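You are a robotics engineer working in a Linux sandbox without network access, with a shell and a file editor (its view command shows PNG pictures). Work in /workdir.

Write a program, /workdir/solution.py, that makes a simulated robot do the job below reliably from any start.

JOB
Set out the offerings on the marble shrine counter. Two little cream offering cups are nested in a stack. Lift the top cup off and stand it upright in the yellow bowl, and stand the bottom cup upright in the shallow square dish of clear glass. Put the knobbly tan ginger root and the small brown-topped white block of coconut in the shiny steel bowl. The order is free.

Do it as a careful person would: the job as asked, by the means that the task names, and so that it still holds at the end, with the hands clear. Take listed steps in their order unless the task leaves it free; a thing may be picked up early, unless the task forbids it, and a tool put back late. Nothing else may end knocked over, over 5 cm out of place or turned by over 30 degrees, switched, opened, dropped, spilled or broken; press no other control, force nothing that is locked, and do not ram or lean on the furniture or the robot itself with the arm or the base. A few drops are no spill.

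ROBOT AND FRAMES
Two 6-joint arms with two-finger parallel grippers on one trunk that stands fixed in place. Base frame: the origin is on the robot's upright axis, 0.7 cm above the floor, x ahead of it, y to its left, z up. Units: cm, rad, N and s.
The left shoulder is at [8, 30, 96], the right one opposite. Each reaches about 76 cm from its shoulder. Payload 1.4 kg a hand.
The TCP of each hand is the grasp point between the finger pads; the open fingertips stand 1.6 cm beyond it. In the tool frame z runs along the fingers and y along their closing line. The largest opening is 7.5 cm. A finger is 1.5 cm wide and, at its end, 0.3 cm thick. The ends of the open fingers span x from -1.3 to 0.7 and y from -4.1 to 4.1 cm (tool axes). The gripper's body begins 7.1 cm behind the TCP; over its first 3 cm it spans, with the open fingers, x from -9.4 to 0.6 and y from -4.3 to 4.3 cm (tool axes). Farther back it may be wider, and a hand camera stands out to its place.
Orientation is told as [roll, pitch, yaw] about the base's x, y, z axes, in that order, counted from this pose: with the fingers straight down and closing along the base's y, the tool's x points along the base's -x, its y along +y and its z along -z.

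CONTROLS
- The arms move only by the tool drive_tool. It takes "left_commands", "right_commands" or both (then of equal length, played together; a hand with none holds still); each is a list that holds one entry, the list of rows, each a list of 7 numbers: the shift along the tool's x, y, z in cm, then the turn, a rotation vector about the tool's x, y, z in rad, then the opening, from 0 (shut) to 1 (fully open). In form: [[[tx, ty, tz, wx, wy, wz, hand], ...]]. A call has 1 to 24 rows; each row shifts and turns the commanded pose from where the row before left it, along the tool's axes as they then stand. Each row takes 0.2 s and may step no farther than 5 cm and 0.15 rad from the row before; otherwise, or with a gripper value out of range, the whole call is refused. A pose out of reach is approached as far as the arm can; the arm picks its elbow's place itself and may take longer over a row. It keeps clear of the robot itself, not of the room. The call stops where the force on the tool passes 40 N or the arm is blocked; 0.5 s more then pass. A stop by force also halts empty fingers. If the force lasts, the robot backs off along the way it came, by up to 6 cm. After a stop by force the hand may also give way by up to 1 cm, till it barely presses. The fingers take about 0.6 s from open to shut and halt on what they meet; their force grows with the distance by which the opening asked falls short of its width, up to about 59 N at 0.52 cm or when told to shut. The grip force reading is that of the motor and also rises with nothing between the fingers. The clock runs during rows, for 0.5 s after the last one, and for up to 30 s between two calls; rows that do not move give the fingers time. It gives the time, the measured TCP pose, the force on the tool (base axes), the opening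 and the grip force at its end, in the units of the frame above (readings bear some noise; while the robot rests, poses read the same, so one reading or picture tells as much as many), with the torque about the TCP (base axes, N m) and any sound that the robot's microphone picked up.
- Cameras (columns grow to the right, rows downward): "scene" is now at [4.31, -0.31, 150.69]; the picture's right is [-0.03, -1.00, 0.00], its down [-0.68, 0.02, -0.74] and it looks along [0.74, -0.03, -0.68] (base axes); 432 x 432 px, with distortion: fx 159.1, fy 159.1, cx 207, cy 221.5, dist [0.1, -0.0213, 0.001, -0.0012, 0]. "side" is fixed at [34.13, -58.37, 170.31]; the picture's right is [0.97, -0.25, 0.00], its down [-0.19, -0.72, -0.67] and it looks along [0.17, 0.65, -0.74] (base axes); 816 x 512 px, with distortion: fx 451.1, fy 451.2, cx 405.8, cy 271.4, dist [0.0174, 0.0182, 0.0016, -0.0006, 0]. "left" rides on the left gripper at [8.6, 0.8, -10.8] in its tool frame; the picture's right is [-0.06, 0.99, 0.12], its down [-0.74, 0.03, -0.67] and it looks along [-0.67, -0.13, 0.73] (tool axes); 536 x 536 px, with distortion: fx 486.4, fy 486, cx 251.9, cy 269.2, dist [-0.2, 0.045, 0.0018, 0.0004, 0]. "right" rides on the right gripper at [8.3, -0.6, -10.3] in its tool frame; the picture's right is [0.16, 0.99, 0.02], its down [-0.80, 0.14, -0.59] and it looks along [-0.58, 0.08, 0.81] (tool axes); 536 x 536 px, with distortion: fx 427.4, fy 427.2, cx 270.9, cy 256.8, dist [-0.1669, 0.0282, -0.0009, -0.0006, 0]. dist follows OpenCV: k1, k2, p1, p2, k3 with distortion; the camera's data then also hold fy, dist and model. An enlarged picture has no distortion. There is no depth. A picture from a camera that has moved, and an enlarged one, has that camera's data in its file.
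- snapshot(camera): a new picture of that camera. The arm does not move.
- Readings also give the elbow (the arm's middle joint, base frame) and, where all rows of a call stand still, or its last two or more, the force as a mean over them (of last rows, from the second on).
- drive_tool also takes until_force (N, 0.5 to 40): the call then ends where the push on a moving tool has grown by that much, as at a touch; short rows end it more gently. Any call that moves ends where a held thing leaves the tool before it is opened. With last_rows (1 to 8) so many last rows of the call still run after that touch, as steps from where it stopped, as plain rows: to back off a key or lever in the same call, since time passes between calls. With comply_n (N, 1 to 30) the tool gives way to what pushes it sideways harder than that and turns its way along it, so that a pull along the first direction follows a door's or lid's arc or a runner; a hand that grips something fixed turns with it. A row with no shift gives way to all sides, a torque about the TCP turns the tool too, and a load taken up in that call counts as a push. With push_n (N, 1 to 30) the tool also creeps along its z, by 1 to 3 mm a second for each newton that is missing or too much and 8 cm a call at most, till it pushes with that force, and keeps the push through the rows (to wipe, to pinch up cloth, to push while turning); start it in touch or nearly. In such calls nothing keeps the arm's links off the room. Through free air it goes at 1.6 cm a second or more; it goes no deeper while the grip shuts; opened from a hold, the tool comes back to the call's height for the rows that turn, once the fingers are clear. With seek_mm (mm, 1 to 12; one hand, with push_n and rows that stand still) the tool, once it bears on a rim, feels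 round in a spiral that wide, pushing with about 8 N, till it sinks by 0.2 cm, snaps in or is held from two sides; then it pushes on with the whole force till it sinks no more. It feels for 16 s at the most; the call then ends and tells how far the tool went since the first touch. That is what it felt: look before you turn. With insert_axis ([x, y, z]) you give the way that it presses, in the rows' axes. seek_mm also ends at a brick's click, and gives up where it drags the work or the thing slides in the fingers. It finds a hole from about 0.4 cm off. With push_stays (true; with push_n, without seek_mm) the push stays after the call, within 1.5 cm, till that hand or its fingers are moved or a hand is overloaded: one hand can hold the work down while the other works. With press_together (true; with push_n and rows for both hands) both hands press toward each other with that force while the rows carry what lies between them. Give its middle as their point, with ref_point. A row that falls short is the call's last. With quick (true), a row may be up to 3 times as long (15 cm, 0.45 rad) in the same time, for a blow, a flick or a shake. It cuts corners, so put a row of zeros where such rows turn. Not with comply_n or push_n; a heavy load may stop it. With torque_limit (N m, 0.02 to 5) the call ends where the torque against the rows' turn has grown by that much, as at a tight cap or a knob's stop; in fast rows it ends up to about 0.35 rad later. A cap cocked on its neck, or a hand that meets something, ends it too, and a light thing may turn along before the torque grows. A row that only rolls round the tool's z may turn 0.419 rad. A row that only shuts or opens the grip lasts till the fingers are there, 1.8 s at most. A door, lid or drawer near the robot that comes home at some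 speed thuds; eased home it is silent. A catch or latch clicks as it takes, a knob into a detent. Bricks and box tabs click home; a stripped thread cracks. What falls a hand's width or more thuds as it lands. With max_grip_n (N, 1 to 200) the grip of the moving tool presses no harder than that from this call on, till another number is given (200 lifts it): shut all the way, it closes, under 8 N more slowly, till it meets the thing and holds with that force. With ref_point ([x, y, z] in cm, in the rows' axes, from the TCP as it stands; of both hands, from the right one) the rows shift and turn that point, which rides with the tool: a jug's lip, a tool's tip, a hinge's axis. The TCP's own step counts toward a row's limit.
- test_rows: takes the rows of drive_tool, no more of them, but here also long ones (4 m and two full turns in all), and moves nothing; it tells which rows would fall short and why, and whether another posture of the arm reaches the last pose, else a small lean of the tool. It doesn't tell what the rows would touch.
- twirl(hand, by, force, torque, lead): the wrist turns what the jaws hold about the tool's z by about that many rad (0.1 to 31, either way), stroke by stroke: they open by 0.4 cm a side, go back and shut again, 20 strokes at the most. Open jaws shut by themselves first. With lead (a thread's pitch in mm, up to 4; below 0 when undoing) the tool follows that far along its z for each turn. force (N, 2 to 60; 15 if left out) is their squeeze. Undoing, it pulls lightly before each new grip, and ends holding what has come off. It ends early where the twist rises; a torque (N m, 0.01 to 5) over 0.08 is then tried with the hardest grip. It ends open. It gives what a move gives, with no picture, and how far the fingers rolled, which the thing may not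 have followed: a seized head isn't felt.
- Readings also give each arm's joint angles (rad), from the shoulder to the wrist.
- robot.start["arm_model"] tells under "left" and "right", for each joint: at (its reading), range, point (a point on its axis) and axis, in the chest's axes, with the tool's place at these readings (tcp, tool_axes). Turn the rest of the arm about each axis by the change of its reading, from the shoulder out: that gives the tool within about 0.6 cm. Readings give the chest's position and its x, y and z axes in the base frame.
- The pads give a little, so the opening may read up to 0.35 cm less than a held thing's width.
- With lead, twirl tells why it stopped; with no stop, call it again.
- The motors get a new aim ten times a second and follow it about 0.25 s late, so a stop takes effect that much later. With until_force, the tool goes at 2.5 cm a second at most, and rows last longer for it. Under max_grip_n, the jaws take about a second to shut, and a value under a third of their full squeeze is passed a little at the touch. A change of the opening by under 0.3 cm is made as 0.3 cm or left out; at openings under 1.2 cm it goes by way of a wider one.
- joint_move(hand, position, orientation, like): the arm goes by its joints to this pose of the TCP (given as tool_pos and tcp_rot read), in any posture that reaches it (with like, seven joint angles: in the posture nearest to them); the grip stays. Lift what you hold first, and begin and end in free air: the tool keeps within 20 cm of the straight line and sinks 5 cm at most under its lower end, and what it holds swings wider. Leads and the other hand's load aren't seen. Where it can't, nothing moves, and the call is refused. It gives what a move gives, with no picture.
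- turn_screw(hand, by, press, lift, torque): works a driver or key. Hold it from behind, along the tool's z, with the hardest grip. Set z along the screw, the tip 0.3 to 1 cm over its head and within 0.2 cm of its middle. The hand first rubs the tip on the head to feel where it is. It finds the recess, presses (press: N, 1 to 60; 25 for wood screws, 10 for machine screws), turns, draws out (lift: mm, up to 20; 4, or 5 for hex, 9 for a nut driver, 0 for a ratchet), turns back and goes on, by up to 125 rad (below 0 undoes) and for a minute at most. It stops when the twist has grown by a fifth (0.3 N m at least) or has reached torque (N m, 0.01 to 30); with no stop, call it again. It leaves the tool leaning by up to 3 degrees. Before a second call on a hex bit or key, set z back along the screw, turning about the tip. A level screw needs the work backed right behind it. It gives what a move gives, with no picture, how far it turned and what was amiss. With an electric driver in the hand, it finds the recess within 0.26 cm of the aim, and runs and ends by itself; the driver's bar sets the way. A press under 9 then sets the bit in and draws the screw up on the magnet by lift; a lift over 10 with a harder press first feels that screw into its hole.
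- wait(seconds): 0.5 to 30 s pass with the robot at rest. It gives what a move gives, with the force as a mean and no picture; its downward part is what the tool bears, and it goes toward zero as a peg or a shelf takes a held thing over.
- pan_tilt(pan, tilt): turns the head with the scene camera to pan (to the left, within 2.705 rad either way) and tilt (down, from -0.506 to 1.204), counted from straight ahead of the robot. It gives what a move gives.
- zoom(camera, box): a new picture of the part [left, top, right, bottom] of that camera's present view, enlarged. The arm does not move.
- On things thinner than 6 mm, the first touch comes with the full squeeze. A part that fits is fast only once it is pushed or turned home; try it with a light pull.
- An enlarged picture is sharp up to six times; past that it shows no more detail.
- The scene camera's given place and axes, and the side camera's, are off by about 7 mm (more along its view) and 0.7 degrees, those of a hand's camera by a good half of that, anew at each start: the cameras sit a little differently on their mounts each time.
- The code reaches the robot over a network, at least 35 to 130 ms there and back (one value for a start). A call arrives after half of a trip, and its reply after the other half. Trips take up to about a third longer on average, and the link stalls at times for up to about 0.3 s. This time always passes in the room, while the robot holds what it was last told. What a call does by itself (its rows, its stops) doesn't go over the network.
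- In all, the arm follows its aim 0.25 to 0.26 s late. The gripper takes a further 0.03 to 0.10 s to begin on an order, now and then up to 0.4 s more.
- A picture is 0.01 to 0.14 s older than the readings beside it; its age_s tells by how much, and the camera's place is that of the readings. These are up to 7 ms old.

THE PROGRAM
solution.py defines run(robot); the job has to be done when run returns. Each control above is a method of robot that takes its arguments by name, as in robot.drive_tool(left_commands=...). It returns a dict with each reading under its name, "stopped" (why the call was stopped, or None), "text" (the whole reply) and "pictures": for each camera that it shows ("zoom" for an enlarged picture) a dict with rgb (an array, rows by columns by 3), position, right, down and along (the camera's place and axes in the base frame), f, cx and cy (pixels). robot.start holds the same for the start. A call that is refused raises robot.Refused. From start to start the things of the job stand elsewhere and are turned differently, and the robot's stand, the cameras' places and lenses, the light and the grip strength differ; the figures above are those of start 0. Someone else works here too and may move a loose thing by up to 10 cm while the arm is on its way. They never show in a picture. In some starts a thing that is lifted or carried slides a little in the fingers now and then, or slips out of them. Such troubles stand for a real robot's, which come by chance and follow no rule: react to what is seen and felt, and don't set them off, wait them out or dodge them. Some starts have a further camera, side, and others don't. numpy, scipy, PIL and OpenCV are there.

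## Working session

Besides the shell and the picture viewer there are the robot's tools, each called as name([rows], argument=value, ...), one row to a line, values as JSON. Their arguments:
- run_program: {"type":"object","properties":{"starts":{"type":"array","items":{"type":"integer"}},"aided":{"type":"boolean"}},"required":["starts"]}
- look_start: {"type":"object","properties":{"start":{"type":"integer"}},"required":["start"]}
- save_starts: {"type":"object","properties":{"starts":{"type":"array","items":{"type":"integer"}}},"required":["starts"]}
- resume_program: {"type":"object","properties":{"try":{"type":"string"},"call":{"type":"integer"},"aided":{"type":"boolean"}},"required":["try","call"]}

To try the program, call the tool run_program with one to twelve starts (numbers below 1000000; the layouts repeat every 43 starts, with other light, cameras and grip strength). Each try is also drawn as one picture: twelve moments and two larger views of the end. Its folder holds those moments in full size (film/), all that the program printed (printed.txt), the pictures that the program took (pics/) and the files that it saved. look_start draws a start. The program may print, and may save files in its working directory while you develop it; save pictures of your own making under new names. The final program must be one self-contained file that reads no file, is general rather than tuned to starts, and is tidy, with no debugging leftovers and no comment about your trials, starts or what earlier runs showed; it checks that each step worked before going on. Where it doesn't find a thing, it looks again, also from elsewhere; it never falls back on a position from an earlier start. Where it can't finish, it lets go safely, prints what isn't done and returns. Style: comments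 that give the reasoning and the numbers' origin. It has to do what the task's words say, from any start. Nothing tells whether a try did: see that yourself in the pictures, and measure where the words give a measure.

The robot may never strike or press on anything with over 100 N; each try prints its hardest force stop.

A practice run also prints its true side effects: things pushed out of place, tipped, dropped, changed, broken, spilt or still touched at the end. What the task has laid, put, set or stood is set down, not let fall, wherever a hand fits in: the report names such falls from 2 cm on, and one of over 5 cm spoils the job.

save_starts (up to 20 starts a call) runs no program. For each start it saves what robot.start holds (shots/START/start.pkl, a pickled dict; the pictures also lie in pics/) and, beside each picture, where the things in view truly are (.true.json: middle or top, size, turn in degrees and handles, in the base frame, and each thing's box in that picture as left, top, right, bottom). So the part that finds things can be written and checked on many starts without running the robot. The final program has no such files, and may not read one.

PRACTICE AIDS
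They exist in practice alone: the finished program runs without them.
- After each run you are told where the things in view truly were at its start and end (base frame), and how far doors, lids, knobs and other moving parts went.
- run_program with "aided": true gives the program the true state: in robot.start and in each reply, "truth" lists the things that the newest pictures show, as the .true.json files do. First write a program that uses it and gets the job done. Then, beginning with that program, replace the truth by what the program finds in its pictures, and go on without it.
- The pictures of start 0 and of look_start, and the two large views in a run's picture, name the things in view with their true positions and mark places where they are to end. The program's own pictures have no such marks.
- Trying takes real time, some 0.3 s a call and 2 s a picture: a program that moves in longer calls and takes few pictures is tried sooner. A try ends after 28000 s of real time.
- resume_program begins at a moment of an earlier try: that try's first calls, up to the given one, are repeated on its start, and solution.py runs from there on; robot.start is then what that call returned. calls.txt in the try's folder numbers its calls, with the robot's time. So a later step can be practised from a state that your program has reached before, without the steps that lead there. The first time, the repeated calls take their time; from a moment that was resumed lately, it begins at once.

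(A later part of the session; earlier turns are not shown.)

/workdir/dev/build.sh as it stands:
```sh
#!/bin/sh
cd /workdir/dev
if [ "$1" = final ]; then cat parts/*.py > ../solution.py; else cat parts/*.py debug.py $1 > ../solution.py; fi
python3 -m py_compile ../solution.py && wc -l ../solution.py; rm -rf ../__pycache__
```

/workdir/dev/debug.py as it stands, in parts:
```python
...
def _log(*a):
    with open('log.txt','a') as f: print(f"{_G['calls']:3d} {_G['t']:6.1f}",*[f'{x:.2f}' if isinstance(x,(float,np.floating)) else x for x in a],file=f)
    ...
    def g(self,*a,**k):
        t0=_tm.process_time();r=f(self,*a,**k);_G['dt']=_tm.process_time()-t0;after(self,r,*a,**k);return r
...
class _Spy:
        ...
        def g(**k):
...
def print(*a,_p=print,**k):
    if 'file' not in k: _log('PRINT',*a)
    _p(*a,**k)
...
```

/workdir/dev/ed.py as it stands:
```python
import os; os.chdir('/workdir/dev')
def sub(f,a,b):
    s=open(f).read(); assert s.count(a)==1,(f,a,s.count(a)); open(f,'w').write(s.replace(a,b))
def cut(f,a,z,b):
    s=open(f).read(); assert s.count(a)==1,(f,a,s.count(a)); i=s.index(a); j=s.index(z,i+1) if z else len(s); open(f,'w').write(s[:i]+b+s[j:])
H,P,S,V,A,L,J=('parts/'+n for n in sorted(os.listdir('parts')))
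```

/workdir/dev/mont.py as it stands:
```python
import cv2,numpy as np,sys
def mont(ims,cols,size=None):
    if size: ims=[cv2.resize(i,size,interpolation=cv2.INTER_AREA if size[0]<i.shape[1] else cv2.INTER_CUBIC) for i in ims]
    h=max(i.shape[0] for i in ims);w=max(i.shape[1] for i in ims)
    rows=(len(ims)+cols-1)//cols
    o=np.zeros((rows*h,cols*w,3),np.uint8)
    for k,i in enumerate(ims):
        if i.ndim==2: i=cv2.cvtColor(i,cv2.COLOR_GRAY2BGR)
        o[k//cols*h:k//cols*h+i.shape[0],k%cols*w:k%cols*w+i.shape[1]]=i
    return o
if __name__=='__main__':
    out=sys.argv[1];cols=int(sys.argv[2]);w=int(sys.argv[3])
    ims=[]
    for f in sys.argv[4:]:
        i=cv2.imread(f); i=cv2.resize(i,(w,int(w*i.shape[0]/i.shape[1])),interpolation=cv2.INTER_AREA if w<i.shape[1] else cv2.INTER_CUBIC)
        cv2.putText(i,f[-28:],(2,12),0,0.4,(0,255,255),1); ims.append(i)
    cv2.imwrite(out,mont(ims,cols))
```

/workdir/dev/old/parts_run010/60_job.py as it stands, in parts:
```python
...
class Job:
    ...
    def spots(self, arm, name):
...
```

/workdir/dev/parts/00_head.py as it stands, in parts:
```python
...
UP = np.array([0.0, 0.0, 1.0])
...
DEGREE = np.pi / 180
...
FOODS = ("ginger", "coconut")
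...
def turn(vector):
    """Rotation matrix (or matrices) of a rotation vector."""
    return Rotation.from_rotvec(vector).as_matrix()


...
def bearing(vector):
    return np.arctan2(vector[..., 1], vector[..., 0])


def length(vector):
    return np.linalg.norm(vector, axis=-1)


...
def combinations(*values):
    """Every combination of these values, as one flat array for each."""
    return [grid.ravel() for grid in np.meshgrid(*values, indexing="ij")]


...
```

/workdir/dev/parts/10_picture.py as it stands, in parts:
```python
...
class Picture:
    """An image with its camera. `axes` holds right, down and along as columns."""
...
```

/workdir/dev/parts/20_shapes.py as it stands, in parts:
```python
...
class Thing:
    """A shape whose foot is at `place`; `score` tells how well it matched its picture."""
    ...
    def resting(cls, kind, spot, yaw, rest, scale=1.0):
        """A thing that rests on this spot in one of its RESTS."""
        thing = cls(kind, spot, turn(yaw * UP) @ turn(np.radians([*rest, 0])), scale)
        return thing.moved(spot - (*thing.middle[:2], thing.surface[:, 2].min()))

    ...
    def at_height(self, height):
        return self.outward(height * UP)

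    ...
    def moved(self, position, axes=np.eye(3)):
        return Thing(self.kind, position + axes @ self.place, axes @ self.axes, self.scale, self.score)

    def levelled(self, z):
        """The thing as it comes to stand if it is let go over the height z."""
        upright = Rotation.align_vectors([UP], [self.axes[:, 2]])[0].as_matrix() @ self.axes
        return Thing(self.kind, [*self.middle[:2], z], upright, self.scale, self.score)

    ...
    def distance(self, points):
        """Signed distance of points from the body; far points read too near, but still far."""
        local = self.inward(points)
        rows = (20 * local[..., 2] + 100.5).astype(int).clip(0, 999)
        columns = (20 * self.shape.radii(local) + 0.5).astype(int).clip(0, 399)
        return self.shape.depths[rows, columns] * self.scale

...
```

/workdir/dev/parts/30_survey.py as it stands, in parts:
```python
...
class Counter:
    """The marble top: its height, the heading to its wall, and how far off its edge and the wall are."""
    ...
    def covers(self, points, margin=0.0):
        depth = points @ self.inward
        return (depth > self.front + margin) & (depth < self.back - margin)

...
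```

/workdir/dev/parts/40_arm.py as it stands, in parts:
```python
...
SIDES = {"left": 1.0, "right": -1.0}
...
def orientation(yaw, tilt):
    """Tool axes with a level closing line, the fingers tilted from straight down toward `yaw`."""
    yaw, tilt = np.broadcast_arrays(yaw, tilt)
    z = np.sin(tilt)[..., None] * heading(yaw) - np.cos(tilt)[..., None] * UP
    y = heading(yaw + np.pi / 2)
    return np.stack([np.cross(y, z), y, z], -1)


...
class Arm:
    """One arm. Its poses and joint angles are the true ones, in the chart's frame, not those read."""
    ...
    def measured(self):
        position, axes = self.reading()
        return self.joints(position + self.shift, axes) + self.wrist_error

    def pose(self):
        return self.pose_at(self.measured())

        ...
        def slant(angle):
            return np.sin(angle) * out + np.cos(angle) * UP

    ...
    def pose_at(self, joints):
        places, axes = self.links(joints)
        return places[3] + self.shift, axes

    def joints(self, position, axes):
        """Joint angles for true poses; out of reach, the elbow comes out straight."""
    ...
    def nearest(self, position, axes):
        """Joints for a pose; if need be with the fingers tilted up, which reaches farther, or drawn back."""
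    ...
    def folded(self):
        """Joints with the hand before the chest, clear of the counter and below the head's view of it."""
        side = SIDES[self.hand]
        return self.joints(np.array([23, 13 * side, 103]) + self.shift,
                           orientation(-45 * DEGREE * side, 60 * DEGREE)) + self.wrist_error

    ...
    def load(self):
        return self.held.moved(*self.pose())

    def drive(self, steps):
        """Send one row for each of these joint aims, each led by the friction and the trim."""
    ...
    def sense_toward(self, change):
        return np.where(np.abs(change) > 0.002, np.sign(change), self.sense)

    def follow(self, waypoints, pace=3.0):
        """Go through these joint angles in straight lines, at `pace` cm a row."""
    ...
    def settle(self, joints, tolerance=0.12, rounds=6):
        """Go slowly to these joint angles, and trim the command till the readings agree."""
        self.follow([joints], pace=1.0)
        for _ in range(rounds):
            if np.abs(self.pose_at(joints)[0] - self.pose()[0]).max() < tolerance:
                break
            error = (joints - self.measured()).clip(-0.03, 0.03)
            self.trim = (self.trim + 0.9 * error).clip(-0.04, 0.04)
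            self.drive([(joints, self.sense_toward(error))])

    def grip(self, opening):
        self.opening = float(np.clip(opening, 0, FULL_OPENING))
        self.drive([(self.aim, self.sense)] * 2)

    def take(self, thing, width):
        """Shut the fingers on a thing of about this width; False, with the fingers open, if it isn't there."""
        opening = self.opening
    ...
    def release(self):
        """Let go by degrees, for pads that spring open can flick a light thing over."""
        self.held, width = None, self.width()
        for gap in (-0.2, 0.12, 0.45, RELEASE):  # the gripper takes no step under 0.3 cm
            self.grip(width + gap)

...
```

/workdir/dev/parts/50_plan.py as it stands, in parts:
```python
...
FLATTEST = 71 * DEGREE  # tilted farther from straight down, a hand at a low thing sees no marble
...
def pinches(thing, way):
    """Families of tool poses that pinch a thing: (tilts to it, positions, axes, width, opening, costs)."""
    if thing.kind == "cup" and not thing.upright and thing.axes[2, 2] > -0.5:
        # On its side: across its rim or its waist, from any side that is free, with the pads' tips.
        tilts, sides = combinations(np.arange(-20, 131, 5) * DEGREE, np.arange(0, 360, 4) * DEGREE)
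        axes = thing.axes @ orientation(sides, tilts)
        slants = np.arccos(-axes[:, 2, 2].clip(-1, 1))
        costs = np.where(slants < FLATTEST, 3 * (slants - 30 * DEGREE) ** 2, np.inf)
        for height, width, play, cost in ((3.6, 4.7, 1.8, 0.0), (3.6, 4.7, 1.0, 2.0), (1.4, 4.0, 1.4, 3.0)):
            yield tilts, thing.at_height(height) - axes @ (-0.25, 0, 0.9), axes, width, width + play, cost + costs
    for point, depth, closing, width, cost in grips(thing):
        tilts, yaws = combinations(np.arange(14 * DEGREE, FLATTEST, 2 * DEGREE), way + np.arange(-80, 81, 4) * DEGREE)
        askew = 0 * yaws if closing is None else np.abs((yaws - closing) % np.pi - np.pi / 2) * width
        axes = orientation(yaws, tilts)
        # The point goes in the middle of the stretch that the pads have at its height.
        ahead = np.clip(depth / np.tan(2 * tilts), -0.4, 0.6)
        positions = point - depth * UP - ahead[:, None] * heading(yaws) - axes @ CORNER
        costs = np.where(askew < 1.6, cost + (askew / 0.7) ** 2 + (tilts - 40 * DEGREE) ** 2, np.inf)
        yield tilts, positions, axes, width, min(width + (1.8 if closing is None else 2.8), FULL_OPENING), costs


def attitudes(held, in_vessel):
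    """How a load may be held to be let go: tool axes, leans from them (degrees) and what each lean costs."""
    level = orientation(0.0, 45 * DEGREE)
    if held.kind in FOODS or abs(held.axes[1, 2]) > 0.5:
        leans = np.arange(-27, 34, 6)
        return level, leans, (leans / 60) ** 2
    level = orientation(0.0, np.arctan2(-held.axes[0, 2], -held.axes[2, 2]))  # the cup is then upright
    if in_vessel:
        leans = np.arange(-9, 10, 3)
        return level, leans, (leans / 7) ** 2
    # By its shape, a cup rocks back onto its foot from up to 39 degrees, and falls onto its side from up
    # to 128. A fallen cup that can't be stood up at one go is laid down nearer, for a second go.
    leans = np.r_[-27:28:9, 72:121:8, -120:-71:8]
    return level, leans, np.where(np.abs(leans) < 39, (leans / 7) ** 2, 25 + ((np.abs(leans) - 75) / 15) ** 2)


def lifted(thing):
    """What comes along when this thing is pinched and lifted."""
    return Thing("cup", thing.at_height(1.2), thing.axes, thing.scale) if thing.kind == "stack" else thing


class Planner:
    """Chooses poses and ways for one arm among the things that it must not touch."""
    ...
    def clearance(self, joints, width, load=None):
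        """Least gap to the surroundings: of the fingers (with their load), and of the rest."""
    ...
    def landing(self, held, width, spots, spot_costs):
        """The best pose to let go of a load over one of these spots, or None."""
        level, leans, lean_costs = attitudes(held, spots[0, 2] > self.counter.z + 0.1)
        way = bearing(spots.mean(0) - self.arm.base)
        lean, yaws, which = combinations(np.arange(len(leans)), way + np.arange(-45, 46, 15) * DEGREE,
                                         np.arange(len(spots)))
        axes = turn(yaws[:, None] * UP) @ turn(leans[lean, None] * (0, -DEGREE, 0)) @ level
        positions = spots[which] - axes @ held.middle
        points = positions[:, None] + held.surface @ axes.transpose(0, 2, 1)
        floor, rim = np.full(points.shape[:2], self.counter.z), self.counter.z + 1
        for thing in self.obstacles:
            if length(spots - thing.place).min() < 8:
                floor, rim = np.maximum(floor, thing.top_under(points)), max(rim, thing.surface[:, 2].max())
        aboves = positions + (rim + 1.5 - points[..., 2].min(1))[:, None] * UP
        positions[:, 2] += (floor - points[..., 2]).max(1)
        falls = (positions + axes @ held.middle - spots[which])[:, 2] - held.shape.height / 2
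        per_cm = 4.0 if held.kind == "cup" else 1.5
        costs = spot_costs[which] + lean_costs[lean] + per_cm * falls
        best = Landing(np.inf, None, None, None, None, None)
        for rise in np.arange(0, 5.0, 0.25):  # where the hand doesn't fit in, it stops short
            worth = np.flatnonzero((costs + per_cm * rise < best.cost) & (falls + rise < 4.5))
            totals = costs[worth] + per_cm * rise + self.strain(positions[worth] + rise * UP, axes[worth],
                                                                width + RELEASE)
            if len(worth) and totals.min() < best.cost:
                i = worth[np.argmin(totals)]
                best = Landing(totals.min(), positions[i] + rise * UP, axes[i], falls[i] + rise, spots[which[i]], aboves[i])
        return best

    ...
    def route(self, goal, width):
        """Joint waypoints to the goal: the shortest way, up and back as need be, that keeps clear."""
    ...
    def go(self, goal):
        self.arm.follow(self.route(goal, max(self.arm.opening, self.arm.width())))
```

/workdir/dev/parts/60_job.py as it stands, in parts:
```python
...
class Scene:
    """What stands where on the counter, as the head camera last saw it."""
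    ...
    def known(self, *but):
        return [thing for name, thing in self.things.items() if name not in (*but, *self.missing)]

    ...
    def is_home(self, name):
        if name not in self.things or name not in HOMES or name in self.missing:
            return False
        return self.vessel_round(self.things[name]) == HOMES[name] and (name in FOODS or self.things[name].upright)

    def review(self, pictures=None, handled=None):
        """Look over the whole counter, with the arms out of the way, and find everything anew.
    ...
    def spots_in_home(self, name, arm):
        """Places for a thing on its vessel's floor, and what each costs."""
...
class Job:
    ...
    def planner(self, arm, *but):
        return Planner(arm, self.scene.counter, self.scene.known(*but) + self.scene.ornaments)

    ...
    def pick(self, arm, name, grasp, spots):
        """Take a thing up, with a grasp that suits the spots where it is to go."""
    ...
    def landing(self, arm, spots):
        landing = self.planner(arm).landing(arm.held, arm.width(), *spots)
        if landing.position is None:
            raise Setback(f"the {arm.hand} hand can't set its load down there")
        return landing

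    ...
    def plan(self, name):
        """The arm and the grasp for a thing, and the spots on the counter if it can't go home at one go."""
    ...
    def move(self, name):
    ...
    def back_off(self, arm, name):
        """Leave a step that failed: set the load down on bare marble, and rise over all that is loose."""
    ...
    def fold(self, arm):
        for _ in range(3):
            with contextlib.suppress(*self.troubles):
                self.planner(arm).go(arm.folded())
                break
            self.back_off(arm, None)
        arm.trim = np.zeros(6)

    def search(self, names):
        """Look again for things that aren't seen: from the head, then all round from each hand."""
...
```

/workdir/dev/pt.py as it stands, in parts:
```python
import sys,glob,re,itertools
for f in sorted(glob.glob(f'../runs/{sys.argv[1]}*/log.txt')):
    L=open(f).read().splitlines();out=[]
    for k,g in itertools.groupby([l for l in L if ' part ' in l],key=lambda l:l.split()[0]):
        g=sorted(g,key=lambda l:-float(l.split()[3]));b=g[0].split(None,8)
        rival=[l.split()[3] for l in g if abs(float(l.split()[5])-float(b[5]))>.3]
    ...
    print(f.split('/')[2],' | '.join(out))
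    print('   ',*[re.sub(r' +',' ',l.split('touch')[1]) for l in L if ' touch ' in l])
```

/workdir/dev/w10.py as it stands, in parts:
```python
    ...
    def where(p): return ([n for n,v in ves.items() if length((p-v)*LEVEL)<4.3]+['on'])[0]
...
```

```bash
cd /workdir/dev && cat > lib.py <<'EOF'
import sys,pickle,json,numpy as np,types,os
src=''.join(open('/workdir/dev/parts/'+n).read() for n in sorted(os.listdir('/workdir/dev/parts')))
M=types.ModuleType('m');exec(compile(src,'sol','exec'),M.__dict__)
np.set_printoptions(precision=2,suppress=True,linewidth=200)
def arm(hand,shift=(0,0,0)):
    a=M.Arm.__new__(M.Arm);a.hand=hand;a.base=np.array([6.0,30*M.SIDES[hand],96.]);a.shift=np.array(shift,float)
    a.lens=np.array([8.3,0,-10.5]);a.located=True;a.held=None;a.wrist_error=np.zeros(6);a.opening=7.5;a.reply={hand+'_width':7.5};a.aim=a.folded();return a
def scene(f):
    d=pickle.load(open(f,'rb'));s=M.Scene.__new__(M.Scene);s.counter=M.Counter(*d['counter']);s.things={n:M.Thing(*v) for n,v in d['things'].items()}
    s.missing=set();s.ornaments=[];s.wide=M.Picture(*d['tiles'][0]);s.arms=[arm('left'),arm('right')];return s
EOF
cat > t1.py <<'EOF'
from lib import *
s=scene('../runs/023_start28/tiles126.pkl');a=arm('right',(-1.35,.34,-.04))
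J=pickle.load(open('../runs/023_start28/joints.pkl','rb'))
i=[k for k,j in enumerate(J) if j[0]=='right' and a.pose_at(j[2])[1][2,2]>0.1][0]
a.aim=J[i-1][2];goal=J[i][2];print(J[i][1],a.aim,goal)
P=M.Planner(a,s.counter,s.known('bottom cup'))
way=P.route(goal,4.6)
for u,v in zip([a.aim]+way,way):
    js=np.linspace(u,v,9);print(a.pose_at(v)[0],v,np.minimum(*P.clearance(js,4.6)))
a.aim=goal;way=P.route(a.folded(),5.6)
for u,v in zip([a.aim]+way,way):
    js=np.linspace(u,v,9);print(a.pose_at(v)[0],v,np.minimum(*P.clearance(js,4.6)))
EOF
python3 t1.py; python3 mont.py m.png 2 700 ../runs/023_start28/film/08_255s.png ../runs/023_start28/s170.jpg
```

```text
19 [-0.14  0.77  0.64  1.15  0.06  0.33] [-0.37  0.47  2.22 -1.3  -0.09 -0.02]
[ 57.86 -34.47 102.43] [-0.14  0.77  0.64  1.15  0.06  0.33] [4.2 4.2 4.2 4.2 4.2 4.2 4.2 4.2 4.2]
[ 49.22 -48.86 110.4 ] [-0.37  0.    2.31 -0.93 -0.09 -0.02] [4.2  4.6  6.01 5.47 4.69 4.89 5.37 4.81 6.54]
[ 54.81 -51.05 100.4 ] [-0.37  0.47  2.22 -1.3  -0.09 -0.02] [6.54 5.65 4.82 4.03 3.3  2.63 2.02 1.47 0.99]
[ 49.22 -48.86 103.4 ] [-0.37  0.2   2.45 -1.26 -0.09 -0.02] [0.99 1.64 2.31 2.99 3.69 4.39 5.09 5.81 6.54]
[ 21.65 -12.66 102.96] [ 0.79 -0.91  2.46  0.55 -0.    0.  ] [ 6.54  6.68  7.83  8.29 10.16 10.66 11.84 17.58 23.43]
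[ 21.65 -12.66 102.96] [ 0.79 -0.91  2.46  0.55  0.    0.  ] [23.43 23.43 23.43 23.43 23.43 23.43 23.43 23.43 23.43]
```

View /workdir/dev/m.png

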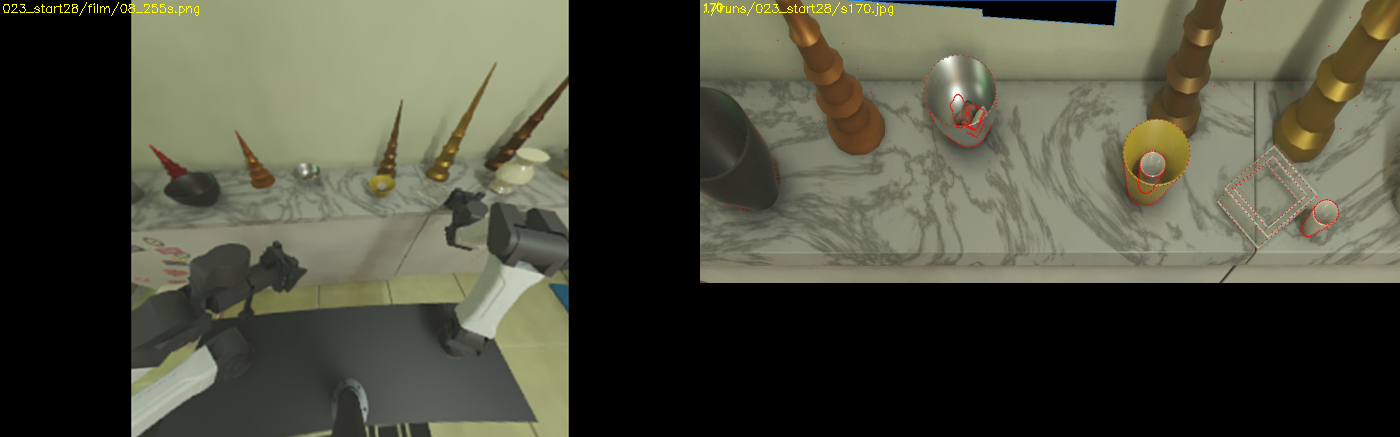

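```bash
cd /workdir && cat > solution.py <<'EOF'
def run(robot):
    print(robot.start['text'][:300])
    r=robot.zoom(camera='scene',box=[200,100,432,300])
EOF
grep -n -B2 -A2 "^15[3-8] \|^16[3-6] " runs/023_start28/calls.txt | tr '\n' ' '
```

```text
151-151 245.9 s drive_tool 152-152 245.9 s snapshot 153:153 248.1 s drive_tool 154:154 249.9 s drive_tool 155:155 249.9 s snapshot 156:156 254.7 s drive_tool 157:157 254.7 s snapshot 158:158 256.0 s drive_tool 159-159 256.8 s drive_tool 160-160 257.6 s drive_tool 161-161 258.6 s drive_tool 162-162 259.3 s drive_tool 163:163 260.5 s drive_tool 164:164 261.7 s drive_tool 165:165 267.2 s drive_tool 166:166 267.2 s zoom 167-167 267.3 s zoom 168-168 267.4 s zoom 
```

resume_program(try="023_start28", call=156)

```text
start 28: the program ran to its end; ended at 253 s after 1 calls; force stops 0; side effects: offering cup tipped; fresh ginger root was let fall 4 cm into its place; picture: runs/032_start28/film.png
truly, at the start (base frame, cm): offering cup middle [57.8, 1.3, 97.2], turned -179.0 degrees; yellow dish middle [63.0, -18.5, 97.3], turned -89.0 degrees; offering cup middle [57.8, 1.3, 96.0], turned -179.0 degrees; glass ashtray middle [55.4, -33.4, 95.5], turned 65.0 degrees; fresh ginger root middle [54.5, 23.3, 95.3], turned 98.0 degrees; weighing bowl middle [74.2, 17.0, 97.0], turned 26.0 degrees; dried coconut piece middle [53.1, 34.4, 95.0], turned -53.0 degrees; incense bowl middle [61.3, 58.6, 98.7], turned 156.0 degrees
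truly, at the end (base frame, cm): offering cup middle [63.3, -18.6, 96.4], turned 160.0 degrees; yellow dish middle [63.0, -18.5, 97.3], turned -89.0 degrees; offering cup middle [60.7, -35.4, 96.9], turned 111.0 degrees; glass ashtray middle [58.1, -34.9, 95.5], turned 60.0 degrees; fresh ginger root middle [73.6, 15.7, 95.9], turned 166.0 degrees; weighing bowl middle [74.4, 17.0, 97.0], turned 25.0 degrees; dried coconut piece middle [75.8, 15.1, 97.5], turned -20.0 degrees; pagoda ornament middle [74.0, -49.2, 114.5], turned 169.0 degrees; pagoda ornament middle [77.2, -23.8, 110.3], turned -152.0 degrees; offering vase middle [61.2, -71.8, 102.6], turned 137.0 degrees; pagoda ornament middle [78.6, -80.4, 115.9], turned -179.0 degrees
time_s: 252.8
left_tool_pos: [23.18, 12.83, 104.08]
left_tcp_rot: [-0.005, -1.084, -0.778]
left_ft_force: [1.9, 0.4, 1.5]
left_wrist_torque: [-0.07, -0.07, -0.07]
left_width: 3.8
left_finger_force: 0.0
left_joint angles: [0.785, -0.922, 0.0, 2.44, 0.539, 1.573, 0.003]
left_elbow: [-7.39, 43.5, 112.0
```

```bash
cd /workdir/dev && cat > e.py <<'EOF'
from ed import *
cut(L,'def attitudes','def lifted','''def attitudes(held, way, in_vessel):
    """Tool axes in which an arm that points this way may let go of a load, and what each costs."""
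    if held.kind in FOODS:
        yaws, tilts = combinations(np.radians(np.arange(-45, 46, 15)), np.radians(np.arange(18, 79, 6)))
        return orientation(way + yaws, tilts), (tilts - 45 * DEGREE) ** 2
    upright = np.arctan2(-held.axes[0, 2], -held.axes[2, 2])
    leans = np.arange(-9, 10, 3) if in_vessel else np.arange(-27, 28, 9)
    yaws, tilts = combinations(np.radians(np.arange(-45, 46, 15)), upright + np.radians(leans))
    axes = orientation(way + yaws, tilts)
    if not in_vessel:
        yaws, tilts, rolls = np.radians(combinations((-30, 0, 30), range(20, 61, 10), range(-100, 101, 20)))
        axes = np.vstack([axes, orientation(way + yaws, tilts) @ turn(rolls[:, None] * UP)])
    # By its shape, a cup rocks back onto its foot from up to 39 degrees, and falls onto its side from up
    # to 128. A fallen cup that can't be stood up at one go is laid down crosswise to the arm, for from
    # there a quarter roll of the wrist does it.
    mouths = axes @ held.axes[:, 2]
    leans, asides = slant(-mouths) / DEGREE, np.abs(bearing(mouths @ turn(way * UP))) / DEGREE
    costs = np.where(leans < 39, (leans / 7) ** 2, 25 + ((leans - 75) / 15) ** 2 + ((asides - 80) / 20) ** 2)
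    costs += (np.maximum(slant(axes[..., 2]) - FLATTEST, 0) / 0.15) ** 2
    steady = (leans < 28) | (leans > 65) & (leans < 120)
    return axes[steady], costs[steady]


''')
cut(L,'        level, leans, lean_costs = att','        positions = spots[which]','''        axes, costs = attitudes(held, bearing(spots.mean(0) - self.arm.base), spots[0, 2] > self.counter.z + 0.1)
        how, which = combinations(np.arange(len(axes)), np.arange(len(spots)))
        axes = axes[how]
''')
sub(L,'spot_costs[which] + lean_costs[lean] + per_cm','costs[how] + spot_costs[which] + per_cm')
sub(L,'''falls[i] + rise, spots[which[i]], aboves[i])''','''falls[i] + rise,
                               spots[which[i]], aboves[i])''')
sub(L,'slants = np.arccos(-axes[:, 2, 2].clip(-1, 1))','slants = slant(axes[..., 2])')
sub(H,'''def length(vector''','''def slant(direction):
    """Angle of unit vector(s) from straight down."""
    return np.arccos(np.clip(-direction[..., 2], -1, 1))


def length(vector''')
s=open(A).read().replace('slant(','along(');open(A,'w').write(s)
cut(A,'        self.follow([joints], pace=1.0)\n','    def grip','''        self.follow([joints], pace=1.0)
        trim = self.trim
        for _ in range(rounds):
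            if np.abs(self.pose_at(joints)[0] - self.pose()[0]).max() < tolerance:
                break
            error = (joints - self.measured()).clip(-0.03, 0.03)
            self.trim = self.trim + 0.9 * error
            # More than sag and friction ever ask for: the hand bears on something, and stops pushing.
            if np.abs(self.trim).max() > 0.05:
                self.trim = trim
                return self.drive([(joints, self.sense)])
            self.drive([(joints, self.sense_toward(error))])

''')
EOF
python3 e.py
python3 - <<'EOF'
import pickle,glob,numpy as np
T=[]
for f in sorted(glob.glob('/workdir/runs/0[123]*/joints.pkl')):
    J=pickle.load(open(f,'rb'))
    try: m=np.abs([j[4] for j in J]).max(0)*1e3
    except Exception: continue
    T.append(m)
    if m.max()>34: print(f.split('/')[3],m.round())
print(len(T),np.percentile(T,[50,80],axis=0).round())
EOF
```

```text
010_start2 [14. 33. 17. 36.  8.  8.]
010_start31 [ 5. 13. 48. 19.  6.  5.]
015_start5 [ 5. 40. 32. 40. 12.  6.]
019_start18 [ 7. 27. 40. 17.  9.  7.]
019_start21 [ 6. 30. 36. 33.  5.  8.]
020_start17 [ 4. 20. 40. 20.  8.  8.]
020_start18 [ 4. 20. 39. 16.  9.  8.]
020_start29 [ 4. 40. 38. 40. 10. 10.]
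023_start28 [19. 40. 40. 40. 40. 12.]
63 [[ 5. 17. 23. 17.  8.  6.]
 [ 6. 21. 30. 23.  9.  7.]]
```

```bash
cd /workdir/dev && cat > e.py <<'EOF'
from ed import *
sub(A,'        trim = self.trim\n','')
cut(A,'            self.trim = self.trim + 0.9','                return self.drive([(joints, self.sense)])','''            self.trim = (self.trim + 0.9 * error).clip(-0.04, 0.04)
            if abs(self.trim[1]) == 0.04:  # more than sag and friction ask of the shoulder: the hand is blocked
                self.trim = np.zeros(6)
''')
EOF
python3 e.py
cat > t2.py <<'EOF'
# kinematic rehearsal of righting a fallen cup
from lib import *
import glob,time
rng=np.random.default_rng(int(sys.argv[1]))
files={}
for d in sorted(glob.glob('../runs/0[123]*')):
    t=sorted(glob.glob(d+'/tiles*.pkl'))
    if len(t)>2: files[int(d.split('start')[1])%43]=t[1]
res=[]
for lay,f in sorted(files.items()):
  line=[]
  for rep in range(3):
    try: s=scene(f)
    except Exception as e: print(lay,e);break
    st=s.things['top cup'];s.things['top cup']=M.Thing('cup',s.things['yellow'].at_height(.7))
    while True:
        spot=st.place+np.r_[rng.normal(0,2.5,2),0];c=M.Thing.resting('cup',spot,rng.uniform(0,6.28),(0,75))
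        if s.counter.covers(spot,2) and min(o.distance(c.surface).min() for o in s.known())>0: break
    s.things['bottom cup']=c
    j=M.Job.__new__(M.Job);j.arms=s.arms;j.scene=s;txt=''
    for k in range(5):
        c=s.things['bottom cup']
        if c.upright: break
        t0=time.time();a=s.arms[1];psi=lambda a:(M.bearing(c.axes[:,2])-M.bearing(c.place-a.base)+np.pi)%(2*np.pi)/M.DEGREE-180
        try: g,a,halt=j.plan('bottom cup')
        except M.Setback: txt+=f"NONE(r{M.length(c.middle-a.base)-2:.0f} p{psi(a):.0f} gap{min(o.distance(c.surface).min() for o in s.known('bottom cup')):.1f})";break
        l=j.planner(a,'bottom cup').landing(g.held,g.width,*halt);n=g.held.moved(l.position,l.axes);lean=M.slant(-n.axes[:,2])/M.DEGREE
        txt+=f"{a.hand[0]}{M.length(c.middle-a.base)-2:.0f}p{psi(a):.0f}w{g.width}t{M.slant(g.axes[:,2])/M.DEGREE:.0f}>{M.slant(l.axes[:,2])/M.DEGREE:.0f}L{lean:.0f} "
        s.things['bottom cup']=n.levelled(s.counter.z) if lean<39 else M.Thing.resting('cup',l.spot,M.bearing(n.axes[:,2]),(0,75))
    res.append(k if c.upright else 9);line.append(txt)
  print(lay,f'{s.counter.front:.0f}',' | '.join(line))
print(np.bincount(res))
EOF
time python3 t2.py 0
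```

```text
0 48 r56p-14w4.7t38>92L18  | r55p-60w4.7t36>96L9  | l60p-136w4.7t70>13L18 
1 37 l47p44w4.7t24>80L0  | l44p-56w4.7t15>75L0  | l48p-126w4.7t21>60L0 
2 51 NONE(r80 p139 gap0.8) | l43p-84w4.7t35>70L0  | NONE(r73 p87 gap0.1)
3 47 r51p76w4.7t24>80L0  | r49p43w4.7t25>81L9  | l57p-128w4.7t33>45L0 
4 49 r57p-113w4.7t27>60L0  | r54p-93w4.7t23>75L0  | r47p-166w4.7t70>20L20 
5 46 r50p92w4.7t20>70L0  | l59p-153w4.7t70>20L20  | r52p-79w4.7t24>80L0 
6 48 r55p-27w4.7t36>96L9  | r52p-40w4.7t30>91L9  | l58p-152w4.7t70>20L20 
7 46 l54p167w4.7t70>20L20  | l56p177w4.7t70>20L20  | l55p6w4.7t41>97L18 
8 52 r52p-7w4.7t36>92L18  | r52p-169w4.0t70>20L20  | r56p70w4.7t57>60L72 r50p-56w4.7t25>81L9 
9 45 l52p89w4.7t23>75L0  | l59p-16w4.0t45>93L27  | l55p91w4.7t28>80L0 
10 51 r51p-76w4.7t24>80L0  | r56p-111w4.7t25>65L0  | l66p-168w4.7t70>20L20 
11 54 r65p-130w3.5t60>60L8  | r63p41w4.7t53>98L27  | r64p173w4.7t70>20L20 
12 44 r45p140w4.7t70>13L18  | l58p20w4.7t46>93L27  | r53p-50w4.0t31>87L18 
13 51 r61p-164w4.7t56>50L66 r54p-138w4.7t55>50L66 l62p-161w4.7t70>20L20  | r57p37w4.7t40>92L18  | r57p24w4.7t42>97L18 
14 49 r57p-106w4.7t27>70L0  | l62p-126w4.7t40>40L0  | r53p-39w4.7t32>91L9 
15 56 r35p-36w4.7t15>75L0  | r35p-84w4.7t20>70L0  | r38p43w4.0t51>50L77 r35p24w4.7t15>75L0 
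16 51 l63p-23w4.7t56>60L72 l51p-45w4.7t28>86L9  | r54p-104w4.7t23>70L0  | r53p31w4.7t34>96L9 
17 46 r49p89w4.7t20>70L0  | r48p92w4.7t16>70L0  | r52p-55w3.5t34>60L19 
18 42 r45p9w4.7t19>81L9  | r48p49w4.7t22>85L0  | r50p102w4.7t21>60L0 
19 48 r61p46w4.7t49>93L27  | r61p14w4.7t51>98L27  | l55p36w4.7t34>96L9 
20 50 l65p-97w3.5t56>60L19  | NONE(r69 p-80 gap0.1) | NONE(r73 p-10 gap0.1)
21 51 r52p-116w4.7t20>70L0  | r54p-179w4.0t70>20L20  | r53p41w4.7t32>91L9 
22 55 NONE(r62 p-167 gap1.0) | NONE(r63 p-59 gap1.1) | NONE(r71 p-79 gap1.9)
23 53 r65p74w3.5t60>60L23  | l67p-154w4.7t70>20L20  | r67p134w4.7t48>45L0 
24 49 l60p-82w3.5t56>60L9  | r56p-29w4.7t40>97L18  | r60p-66w3.5t50>60L20 
25 47 l53p130w3.5t40>60L19  | r56p-44w4.7t40>92L18  | r57p-120w3.5t40>60L9 
26 47 r53p155w4.7t70>20L20  | l59p12w4.7t46>93L27  | l52p-22w4.7t32>96L9 
27 34 r52p84w4.7t24>80L0  | l38p27w4.7t17>81L9  | l37p-7w4.0t13>80L0 
28 49 r59p-56w4.7t45>97L18  | l52p41w4.7t28>86L9  | l56p44w4.7t36>96L9 
29 46 r51p1w4.7t30>96L9  | r48p-70w4.7t19>75L0  | r50p-34w4.7t26>86L9 
30 50 r53p47w3.5t34>40L73 r48p78w4.7t19>75L0  | NONE(r52 p137 gap0.2) | r50p107w4.7t42>35L0 
31 53 l49p-96w3.5t38>60L16  | l60p-109w4.7t38>55L0  | l49p-139w4.7t49>35L0 
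[ 0 83  4  1  0  0  0  0  0  8]
real	0m32.795s
user	0m32.145s
sys	0m0.738s
```

```bash
cd /workdir/dev && cat > e.py <<'EOF'
from ed import *
sub(L,'''    steady = (leans < 28) | (leans > 65)''','''    foot_free = abs(held.axes[1, 2]) < 0.5
    steady = foot_free & (leans < 28) | (leans > 65)''')
EOF
python3 e.py
cat > x5.py <<'EOF'

# development only: topple the bottom cup again and again, and let the job stand it up
def _work(self):
    rng=np.random.default_rng();scene=self.scene;N='bottom cup'
    for k in range(3):
        if not scene.is_home('top cup'): self.move('top cup')
    for rep in range(4):
        if N in scene.missing or not scene.things[N].upright: break
        grasp,arm,halt=self.plan(N)
        try:
            self.pick(arm,N,grasp,halt or scene.spots_in_home(N,arm))
            p,R=arm.pose();w=bearing(p-arm.base)
            R=orientation(w,rng.uniform(50,85)*DEGREE)@turn(rng.choice([-1,1])*rng.uniform(.9,1.8)*UP)
            self.planner(arm).go(arm.nearest(p+UP+(3*scene.counter.inward if rep else 0),R));arm.release();arm.grip(7.5)
        except Setback as e: _log('setup',e)
        scene.things[N]=scene.things[N].moved(arm.pose()[0]-scene.things[N].middle)
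        self.back_off(arm,N);self.fold(arm);_log('INJECT');scene.review(handled=N)
        for k in range(3):
            if N in scene.missing: self.search({N})
            if N in scene.missing or scene.things[N].upright: break
            try: self.move(N)
            except Setback as e: print(e);break
Job.work=_work
EOF
cat > rg.py <<'EOF'
import sys,glob,re
for f in sorted(glob.glob(f'../runs/{sys.argv[1]}*/log.txt')):
    print('\n==',f.split('/')[2],end='');on=False
    for l in open(f):
        w=l.split()
        if 'INJECT' in l: on=True;print('\n'+w[0],end=' ')
        if not on: continue
        if ' survey ' in l: last=l;print('SEE',l.split('|bot')[-1].rsplit(' ',1)[0].strip(),end=' ')
        elif ' truth ' in l:
            m=re.search(r'cup1 (\S+) \S+ (\S+)',l);print(f'[{m[1]} {m[2]}]',end=' ')
            if ' L' not in last.split('|bot')[-1] and 'MISS' not in last: on=False
        elif 'confirm' in l: print('c'+w[5],end=' ')
        elif 'NOREG' in l: print('N',end='')
        elif 'grip 0.00' in l: print(f'@{w[0]} grip',w[5],end=' ')
        elif 'transfer' in l and 'none' not in l: tr=f'{w[3][0]}{w[6]} t{w[13]} w{w[14]}';print(tr,end=' ')
        elif 'landing' in l: la=f'land {w[3]} t{w[7]}'
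        elif 'touch' in l: print(la,'touch',re.search(r'\[(.*?)\]',l)[1].split()[2],l.strip().split('(')[-1][:-2],end=' ')
        elif 'PRINT' in l or 'TRUTH' in l or 'NOTE' in l: print('!'+' '.join(w[3:])[:70],end=' ')
EOF
sh build.sh x5.py
```

```text
1750 ../solution.py
```

run_program(starts=[0,6,19,27], aided=true)

```text
start 0: the program ran to its end; ended at 266 s after 187 calls; force stops 0; side effects: offering cup tipped; offering cup was let fall 4 cm into its place; picture: runs/033_start0/film.png
truly, at the start (base frame, cm): offering cup middle [56.4, -3.5, 97.3], turned -174.0 degrees; yellow dish middle [67.2, -5.9, 97.4], turned 78.0 degrees; offering cup middle [56.4, -3.5, 96.1], turned -174.0 degrees; glass ashtray middle [56.4, -30.9, 95.7], turned 178.0 degrees; fresh ginger root middle [56.5, 27.2, 95.4], turned -103.0 degrees; weighing bowl middle [66.1, 13.5, 97.1], turned -99.0 degrees; dried coconut piece middle [59.4, 41.8, 95.1], turned -78.0 degrees; incense bowl middle [55.7, 54.6, 98.9], turned -175.0 degrees; pagoda ornament middle [68.6, 36.5, 105.8], turned -175.0 degrees; pagoda ornament middle [77.7, -25.8, 109.8], turned -127.0 degrees
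truly, at the end (base frame, cm): offering cup middle [68.3, -5.9, 96.5], turned -177.0 degrees; yellow dish middle [67.7, -6.2, 97.4], turned 81.0 degrees; offering cup middle [57.2, -18.4, 96.1], turned -80.0 degrees; glass ashtray middle [56.4, -30.9, 95.7], turned 178.0 degrees; fresh ginger root middle [56.5, 27.2, 95.4], turned -103.0 degrees; weighing bowl middle [66.1, 13.5, 97.1], turned -99.0 degrees; dried coconut piece middle [59.4, 41.8, 95.1], turned -78.0 degrees
Moving the bottom cup: the bottom cup is no longer where it was.
Moving the bottom cup: the bottom cup is no longer where it was.
Moving the bottom cup: the bottom cup is no longer where it was.

start 6: the program ran to its end; ended at 377 s after 276 calls; force stops 0; side effects: none; picture: runs/033_start6/film.png
truly, at the start (base frame, cm): offering cup middle [55.2, -4.6, 97.4], turned 179.0 degrees; yellow dish middle [55.9, -18.3, 97.5], turned -12.0 degrees; offering cup middle [55.2, -4.6, 96.2], turned 179.0 degrees; glass ashtray middle [56.4, -33.3, 95.7], turned -87.0 degrees; fresh ginger root middle [63.2, 34.0, 95.5], turned -42.0 degrees; weighing bowl middle [64.5, 2.8, 97.2], turned -92.0 degrees; dried coconut piece middle [61.8, 22.8, 95.2], turned 108.0 degrees; incense bowl middle [61.3, 51.0, 99.0], turned -133.0 degrees; pagoda ornament middle [73.6, 34.3, 107.2], turned 141.0 degrees
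truly, at the end (base frame, cm): offering cup middle [55.7, -18.4, 96.6], turned 164.0 degrees; yellow dish middle [55.9, -18.3, 97.5], turned -12.0 degrees; offering cup middle [55.9, -52.4, 96.2], turned -62.0 degrees; glass ashtray middle [56.4, -33.3, 95.7], turned -87.0 degrees; fresh ginger root middle [63.2, 34.0, 95.5], turned -42.0 degrees; weighing bowl middle [64.7, 2.9, 97.2], turned -92.0 degrees; dried coconut piece middle [61.8, 22.8, 95.2], turned 108.0 degrees

start 19: the program ran to its end; ended at 382 s after 265 calls; force stops 0; side effects: none; picture: runs/033_start19/film.png
truly, at the start (base frame, cm): offering cup middle [56.5, -1.1, 98.2], turned -174.0 degrees; yellow dish middle [65.2, -13.2, 98.3], turned -169.0 degrees; offering cup middle [56.5, -1.1, 97.0], turned -174.0 degrees; glass ashtray middle [64.6, -35.9, 96.5], turned 11.0 degrees; fresh ginger root middle [57.1, 42.1, 96.3], turned 168.0 degrees; weighing bowl middle [68.8, 16.5, 98.0], turned 10.0 degrees; dried coconut piece middle [55.4, 25.4, 96.0], turned -60.0 degrees; incense bowl middle [54.0, 57.1, 99.8], turned -169.0 degrees; pagoda ornament middle [76.6, -26.3, 110.1], turned 134.0 degrees; pagoda ornament middle [68.3, 36.5, 107.7], turned 178.0 degrees; pagoda ornament middle [77.1, -47.1, 115.9], turned 144.0 degrees
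truly, at the end (base frame, cm): offering cup middle [65.7, -13.3, 97.4], turned 171.0 degrees; yellow dish middle [65.2, -13.1, 98.3], turned -169.0 degrees; offering cup middle [50.1, 34.8, 97.0], turned -75.0 degrees; glass ashtray middle [64.6, -35.9, 96.5], turned 11.0 degrees; fresh ginger root middle [57.2, 42.4, 96.3], turned 159.0 degrees; weighing bowl middle [68.8, 16.5, 98.0], turned 10.0 degrees; dried coconut piece middle [55.6, 25.4, 96.0], turned -59.0 degrees

start 27: the program ran to its end; ended at 285 s after 158 calls; force stops 0; side effects: offering cup tipped; offering cup was let fall 5 cm into its place; picture: runs/033_start27/film.png
truly, at the start (base frame, cm): offering cup middle [38.9, 11.1, 98.8], turned -180.0 degrees; yellow dish middle [41.1, -5.5, 98.8], turned 60.0 degrees; offering cup middle [38.9, 11.1, 97.6], turned -180.0 degrees; glass ashtray middle [37.1, -22.7, 97.0], turned 167.0 degrees; fresh ginger root middle [49.1, 54.7, 96.9], turned -67.0 degrees; weighing bowl middle [52.3, 16.2, 98.6], turned -90.0 degrees; dried coconut piece middle [49.0, 41.5, 96.6], turned 33.0 degrees; offering vase middle [41.9, -60.9, 104.7], turned 127.0 degrees; pagoda ornament middle [58.2, 49.3, 107.4], turned -180.0 degrees; pagoda ornament middle [56.6, -38.0, 114.8], turned 139.0 degrees; incense bowl middle [42.6, 67.3, 100.3], turned -176.0 degrees; pagoda ornament middle [59.1, -70.7, 119.5], turned -180.0 degrees; pagoda ornament middle [56.7, -16.7, 110.9], turned -150.0 degrees
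truly, at the end (base frame, cm): offering cup middle [40.8, -5.4, 98.0], turned 166.0 degrees; yellow dish middle [41.1, -5.5, 98.8], turned 60.0 degrees; offering cup middle [35.7, 22.6, 97.6], turned 107.0 degrees; glass ashtray middle [42.1, -19.9, 97.0], turned 167.0 degrees; fresh ginger root middle [49.1, 54.7, 96.9], turned -67.0 degrees; weighing bowl middle [52.3, 16.2, 98.6], turned -90.0 degrees; dried coconut piece middle [49.0, 41.5, 96.6], turned 33.0 degrees; pagoda ornament middle [56.7, -16.7, 110.9], turned -150.0 degrees; pagoda ornament middle [56.6, -38.0, 114.8], turned 139.0 degrees
Moving the bottom cup: the bottom cup is no longer where it was.
```

```bash
cd /workdir/dev && python3 rg.py 033; echo; python3 pt.py 033 | grep start
```

```text
== 033_start0
77 SEE 59.4,-6.4 1.57 L75/-9 [60.3,-7.3 t76] l63 t55 w4.00 r56 t40 w4.00 c0.73 r56 t40 w4.00 c0.78 c0.72 @91 grip 4.10 Nland 20.82 t97 touch -0.27 55.6, -17.3, 97.0, 19 SEE 56.1,-16.8 1.34 [55.1,-17.4 t0] 
137 SEE 59.7,-17.7 1.56 L75/180 [57.2,-18.4 t75] l70 t70 w4.70 r53 t70 w4.70 c0.75 r53 t70 w4.70 Nc0.66 Nc0.24 !Moving the bottom cup: the bottom cup is no longer where it was. SEE 59.7,-17.7 1.56 L75/179 [57.2,-18.4 t75] l70 t70 w4.70 r53 t70 w4.70 c0.69 r53 t70 w4.70 Nc0.71 Nc0.24 !Moving the bottom cup: the bottom cup is no longer where it was. SEE 59.7,-17.7 1.57 L75/179 [57.2,-18.4 t75] l70 t70 w4.70 r53 t70 w4.70 c0.73 r53 t70 w4.70 Nc0.63 Nc0.26 !Moving the bottom cup: the bottom cup is no longer where it was. SEE 59.7,-17.7 1.56 L75/179 [57.2,-18.4 t75] 
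== 033_start19
83 SEE 58.1,-0.6 1.54 L75/14 [59.8,0.5 t76] l58 t45 w4.70 r58 t48 w4.70 c0.66 l58 t49 w4.70 c0.72 c0.63 @100 grip 4.48 Nland 23.77 t93 touch -0.03 49.8, 34.6, 97.4, 28 SEE 48.2,33.6 1.62 [48.6,34.5 t0] 
137 SEE 51.8,36.5 1.36 L75/96 [52.1,39.2 t75] l44 t20 w4.70 c0.79 l44 t20 w4.70 c0.79 c0.80 @152 grip 4.48 Nland 1.75 t80 touch -0.07 52.7, 14.8, 97.0, 1 SEE 52.6,14.1 1.51 [52.7,14.8 t0] 
196 SEE 56.9,14.0 1.53 [57.0,14.7 t0] 
222 SEE 58.8,18.6 1.39 L75/109 [58.7,21.0 t76] l52 t31 w4.70 c0.68 l52 t31 w4.70 c0.66 c0.70 @240 grip 4.64 land 0.49 t45 touch -0.12 50.2, 34.7, 97.0, 1 SEE 49.7,33.9 1.56 [50.1,34.8 t0] 
== 033_start27
82 SEE 37.5,11.9 1.30 [38.1,11.5 t0] 
108 SEE MISSING [35.7,22.6 t76] SEE MISSING [35.7,22.6 t76] l46 t55 w4.70 c0.09 !Moving the bottom cup: the bottom cup is no longer where it was. SEE MISSING [35.7,22.6 t76] SEE MISSING [35.7,22.6 t76] 
== 033_start6
89 SEE 53.7,-1.9 1.31 L75/-24 [54.9,-2.0 t76] l55 t36 w4.00 r53 t36 w4.70 c0.61 r53 t36 w4.70 c0.76 c0.72 @104 grip 4.50 Nland 11.17 t95 touch -0.2 53.1, -49.4, 96.4, 9 SEE 53.2,-50.0 1.12 [52.9,-49.3 t0] 
154 SEE 58.7,-50.9 1.17 L75/-24 [60.0,-50.8 t76] r55 t41 w4.70 c0.63 r55 t41 w4.70 c0.69 c0.64 @173 grip 4.62 Nland 18.16 t97 touch -0.08 53.1, -49.6, 96.6, 17 SEE 52.9,-50.2 1.15 [52.5,-49.5 t0] 
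214 SEE 56.9,-55.3 1.20 L75/-63 [57.4,-56.0 t76] r55 t38 w4.70 c0.62 r55 t38 w4.70 c0.71 c0.67 @230 grip 4.47 Nland 14.73 t92 touch 0.24 53.0, -49.5, 96.7, 18 SEE 52.8,-49.9 1.16 [52.4,-49.2 t0] 
271 SEE 56.3,-53.2 1.11 [55.9,-52.4 t0] 
033_start0 0.55/- z0.48 L2 [1.8 96.1 t1] | 0.56/0.18 z-0.05 L4 [1.8 96.1 t0] | 0.58/0.09 z0.14 L0 [2.8 96.1 t0] | 0.62/0.23 z0.11 L0 [3.7 96.1 t0]
033_start19 0.50/0.19 z-0.06 L1 [2.0 97.0 t0] | 0.54/0.24 z-0.02 L1 [2.8 97.0 t0] | 0.59/0.35 z-0.01 L1 [3.7 97.0 t0]
033_start27 0.55/- z0.52 L2 [1.3 98.2 t1] | 0.47/0.31 z-0.01 L1 [1.9 97.6 t0] | 0.52/0.30 z-0.04 L1 [2.9 97.6 t0] | 0.54/0.28 z-0.07 L1 [3.9 97.6 t0]
033_start6 0.64/0.26 z0.83 L1 [1.3 96.9 t2] | 0.53/0.21 z-0.02 L1 [2.0 96.2 t0] | 0.54/0.16 z-0.01 L0 [3.0 96.2 t0] | 0.54/0.23 z-0.05 L1 [3.7 96.2 t0]
```

```bash
cd /workdir/dev && grep -m1 -B8 -A6 touch ../runs/033_start0/log.txt | cut -c1-170; grep handseek ../runs/033_start27/log.txt | head -7; python3 mont.py m.png 2 700 $(ls ../runs/033_start27/s1*.jpg | sed -n '1p;3p;4p;6p')
```

```text
 33   62.2   look r reg [ 0.48  0.58 -0.55] [-0.32  0.51 -2.33] held [1.34 0.01 1.63] lean 0 0.66
 33   62.2   landing 3.41 yaw 22 tilt 55 fall 0.32 0.0s
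 35   64.4   look r reg [ 0.14  0.5  -0.74] [-1.2   0.55 -2.36] held [ 1.36 -0.02  1.63] lean 13 0.85
 35   64.4   confirm yellow 0.79 [ 0.06 -0.12 -0.05]
 37   66.9   look r NOREG [ 0.14  0.5  -0.69] [-1.2   0.55 -2.36] held [1.33 0.04 1.72] lean 7 0.82
 37   66.9   confirm yellow 0.76 [0.06 0.01 0.09]
 37   66.9   landing 4.13 yaw 22 tilt 58 fall 0.50 0.0s
 40   70.7   settle [-0.09  0.01 -0.59] trim [-2  8 -9 -4  2 -2] F [-11.5, -4.0, -4.2]
 46   74.7   touch [ 0.06  0.06 -0.23] [(67.9, -5.7, 97.1, 1), (56.3, -3.5, 96.1, 0)]
 47   76.1   grip 4.47 -> 4.67 24.60
 48   77.6   grip 4.79 -> 4.83 0.00
 49   78.6   grip 5.12 -> 5.13 0.00
 50   79.6   grip 5.67 -> 5.62 0.00
 57   86.2 survey |yel 67.9,-5.2 1.57 |ste 66.7,14.2 1.41 |gla 57.4,-30.2 1.52 |gin 57.0,27.9 1.54 |coc 60.1,42.7 1.37 |top 67.9,-5.0 1.53H |bot 57.2,-2.9 1.34 2.4s
 57   86.2   truth |cup0 67.8,-5.7 y179 t0 |yell 67.2,-6.0 y78 t0 |cup1 56.3,-3.5 y-175 t0 |glas 56.4,-30.9 y178 t0 |ging 56.5,27.2 y-103 t0 |stee 66.1,13.5 y-99 t0 |coco
120  169.8   handseek bottom cup False [ 39.84  11.08 104.5 ] 0.66
122  178.1   handseek bottom cup False [ 39.84  11.08 104.5 ] 0.66
124  185.3   handseek bottom cup False [ 39.84  11.08 104.5 ] 0.66
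127  196.9   handseek bottom cup True [48.59 52.13 98.41] 1.12
146  234.7   handseek bottom cup False [48.59 52.13 98.41] 1.12
148  242.5   handseek bottom cup False [48.59 52.13 98.41] 1.12
150  249.9   handseek bottom cup False [48.59 52.13 98.41] 1.12
```

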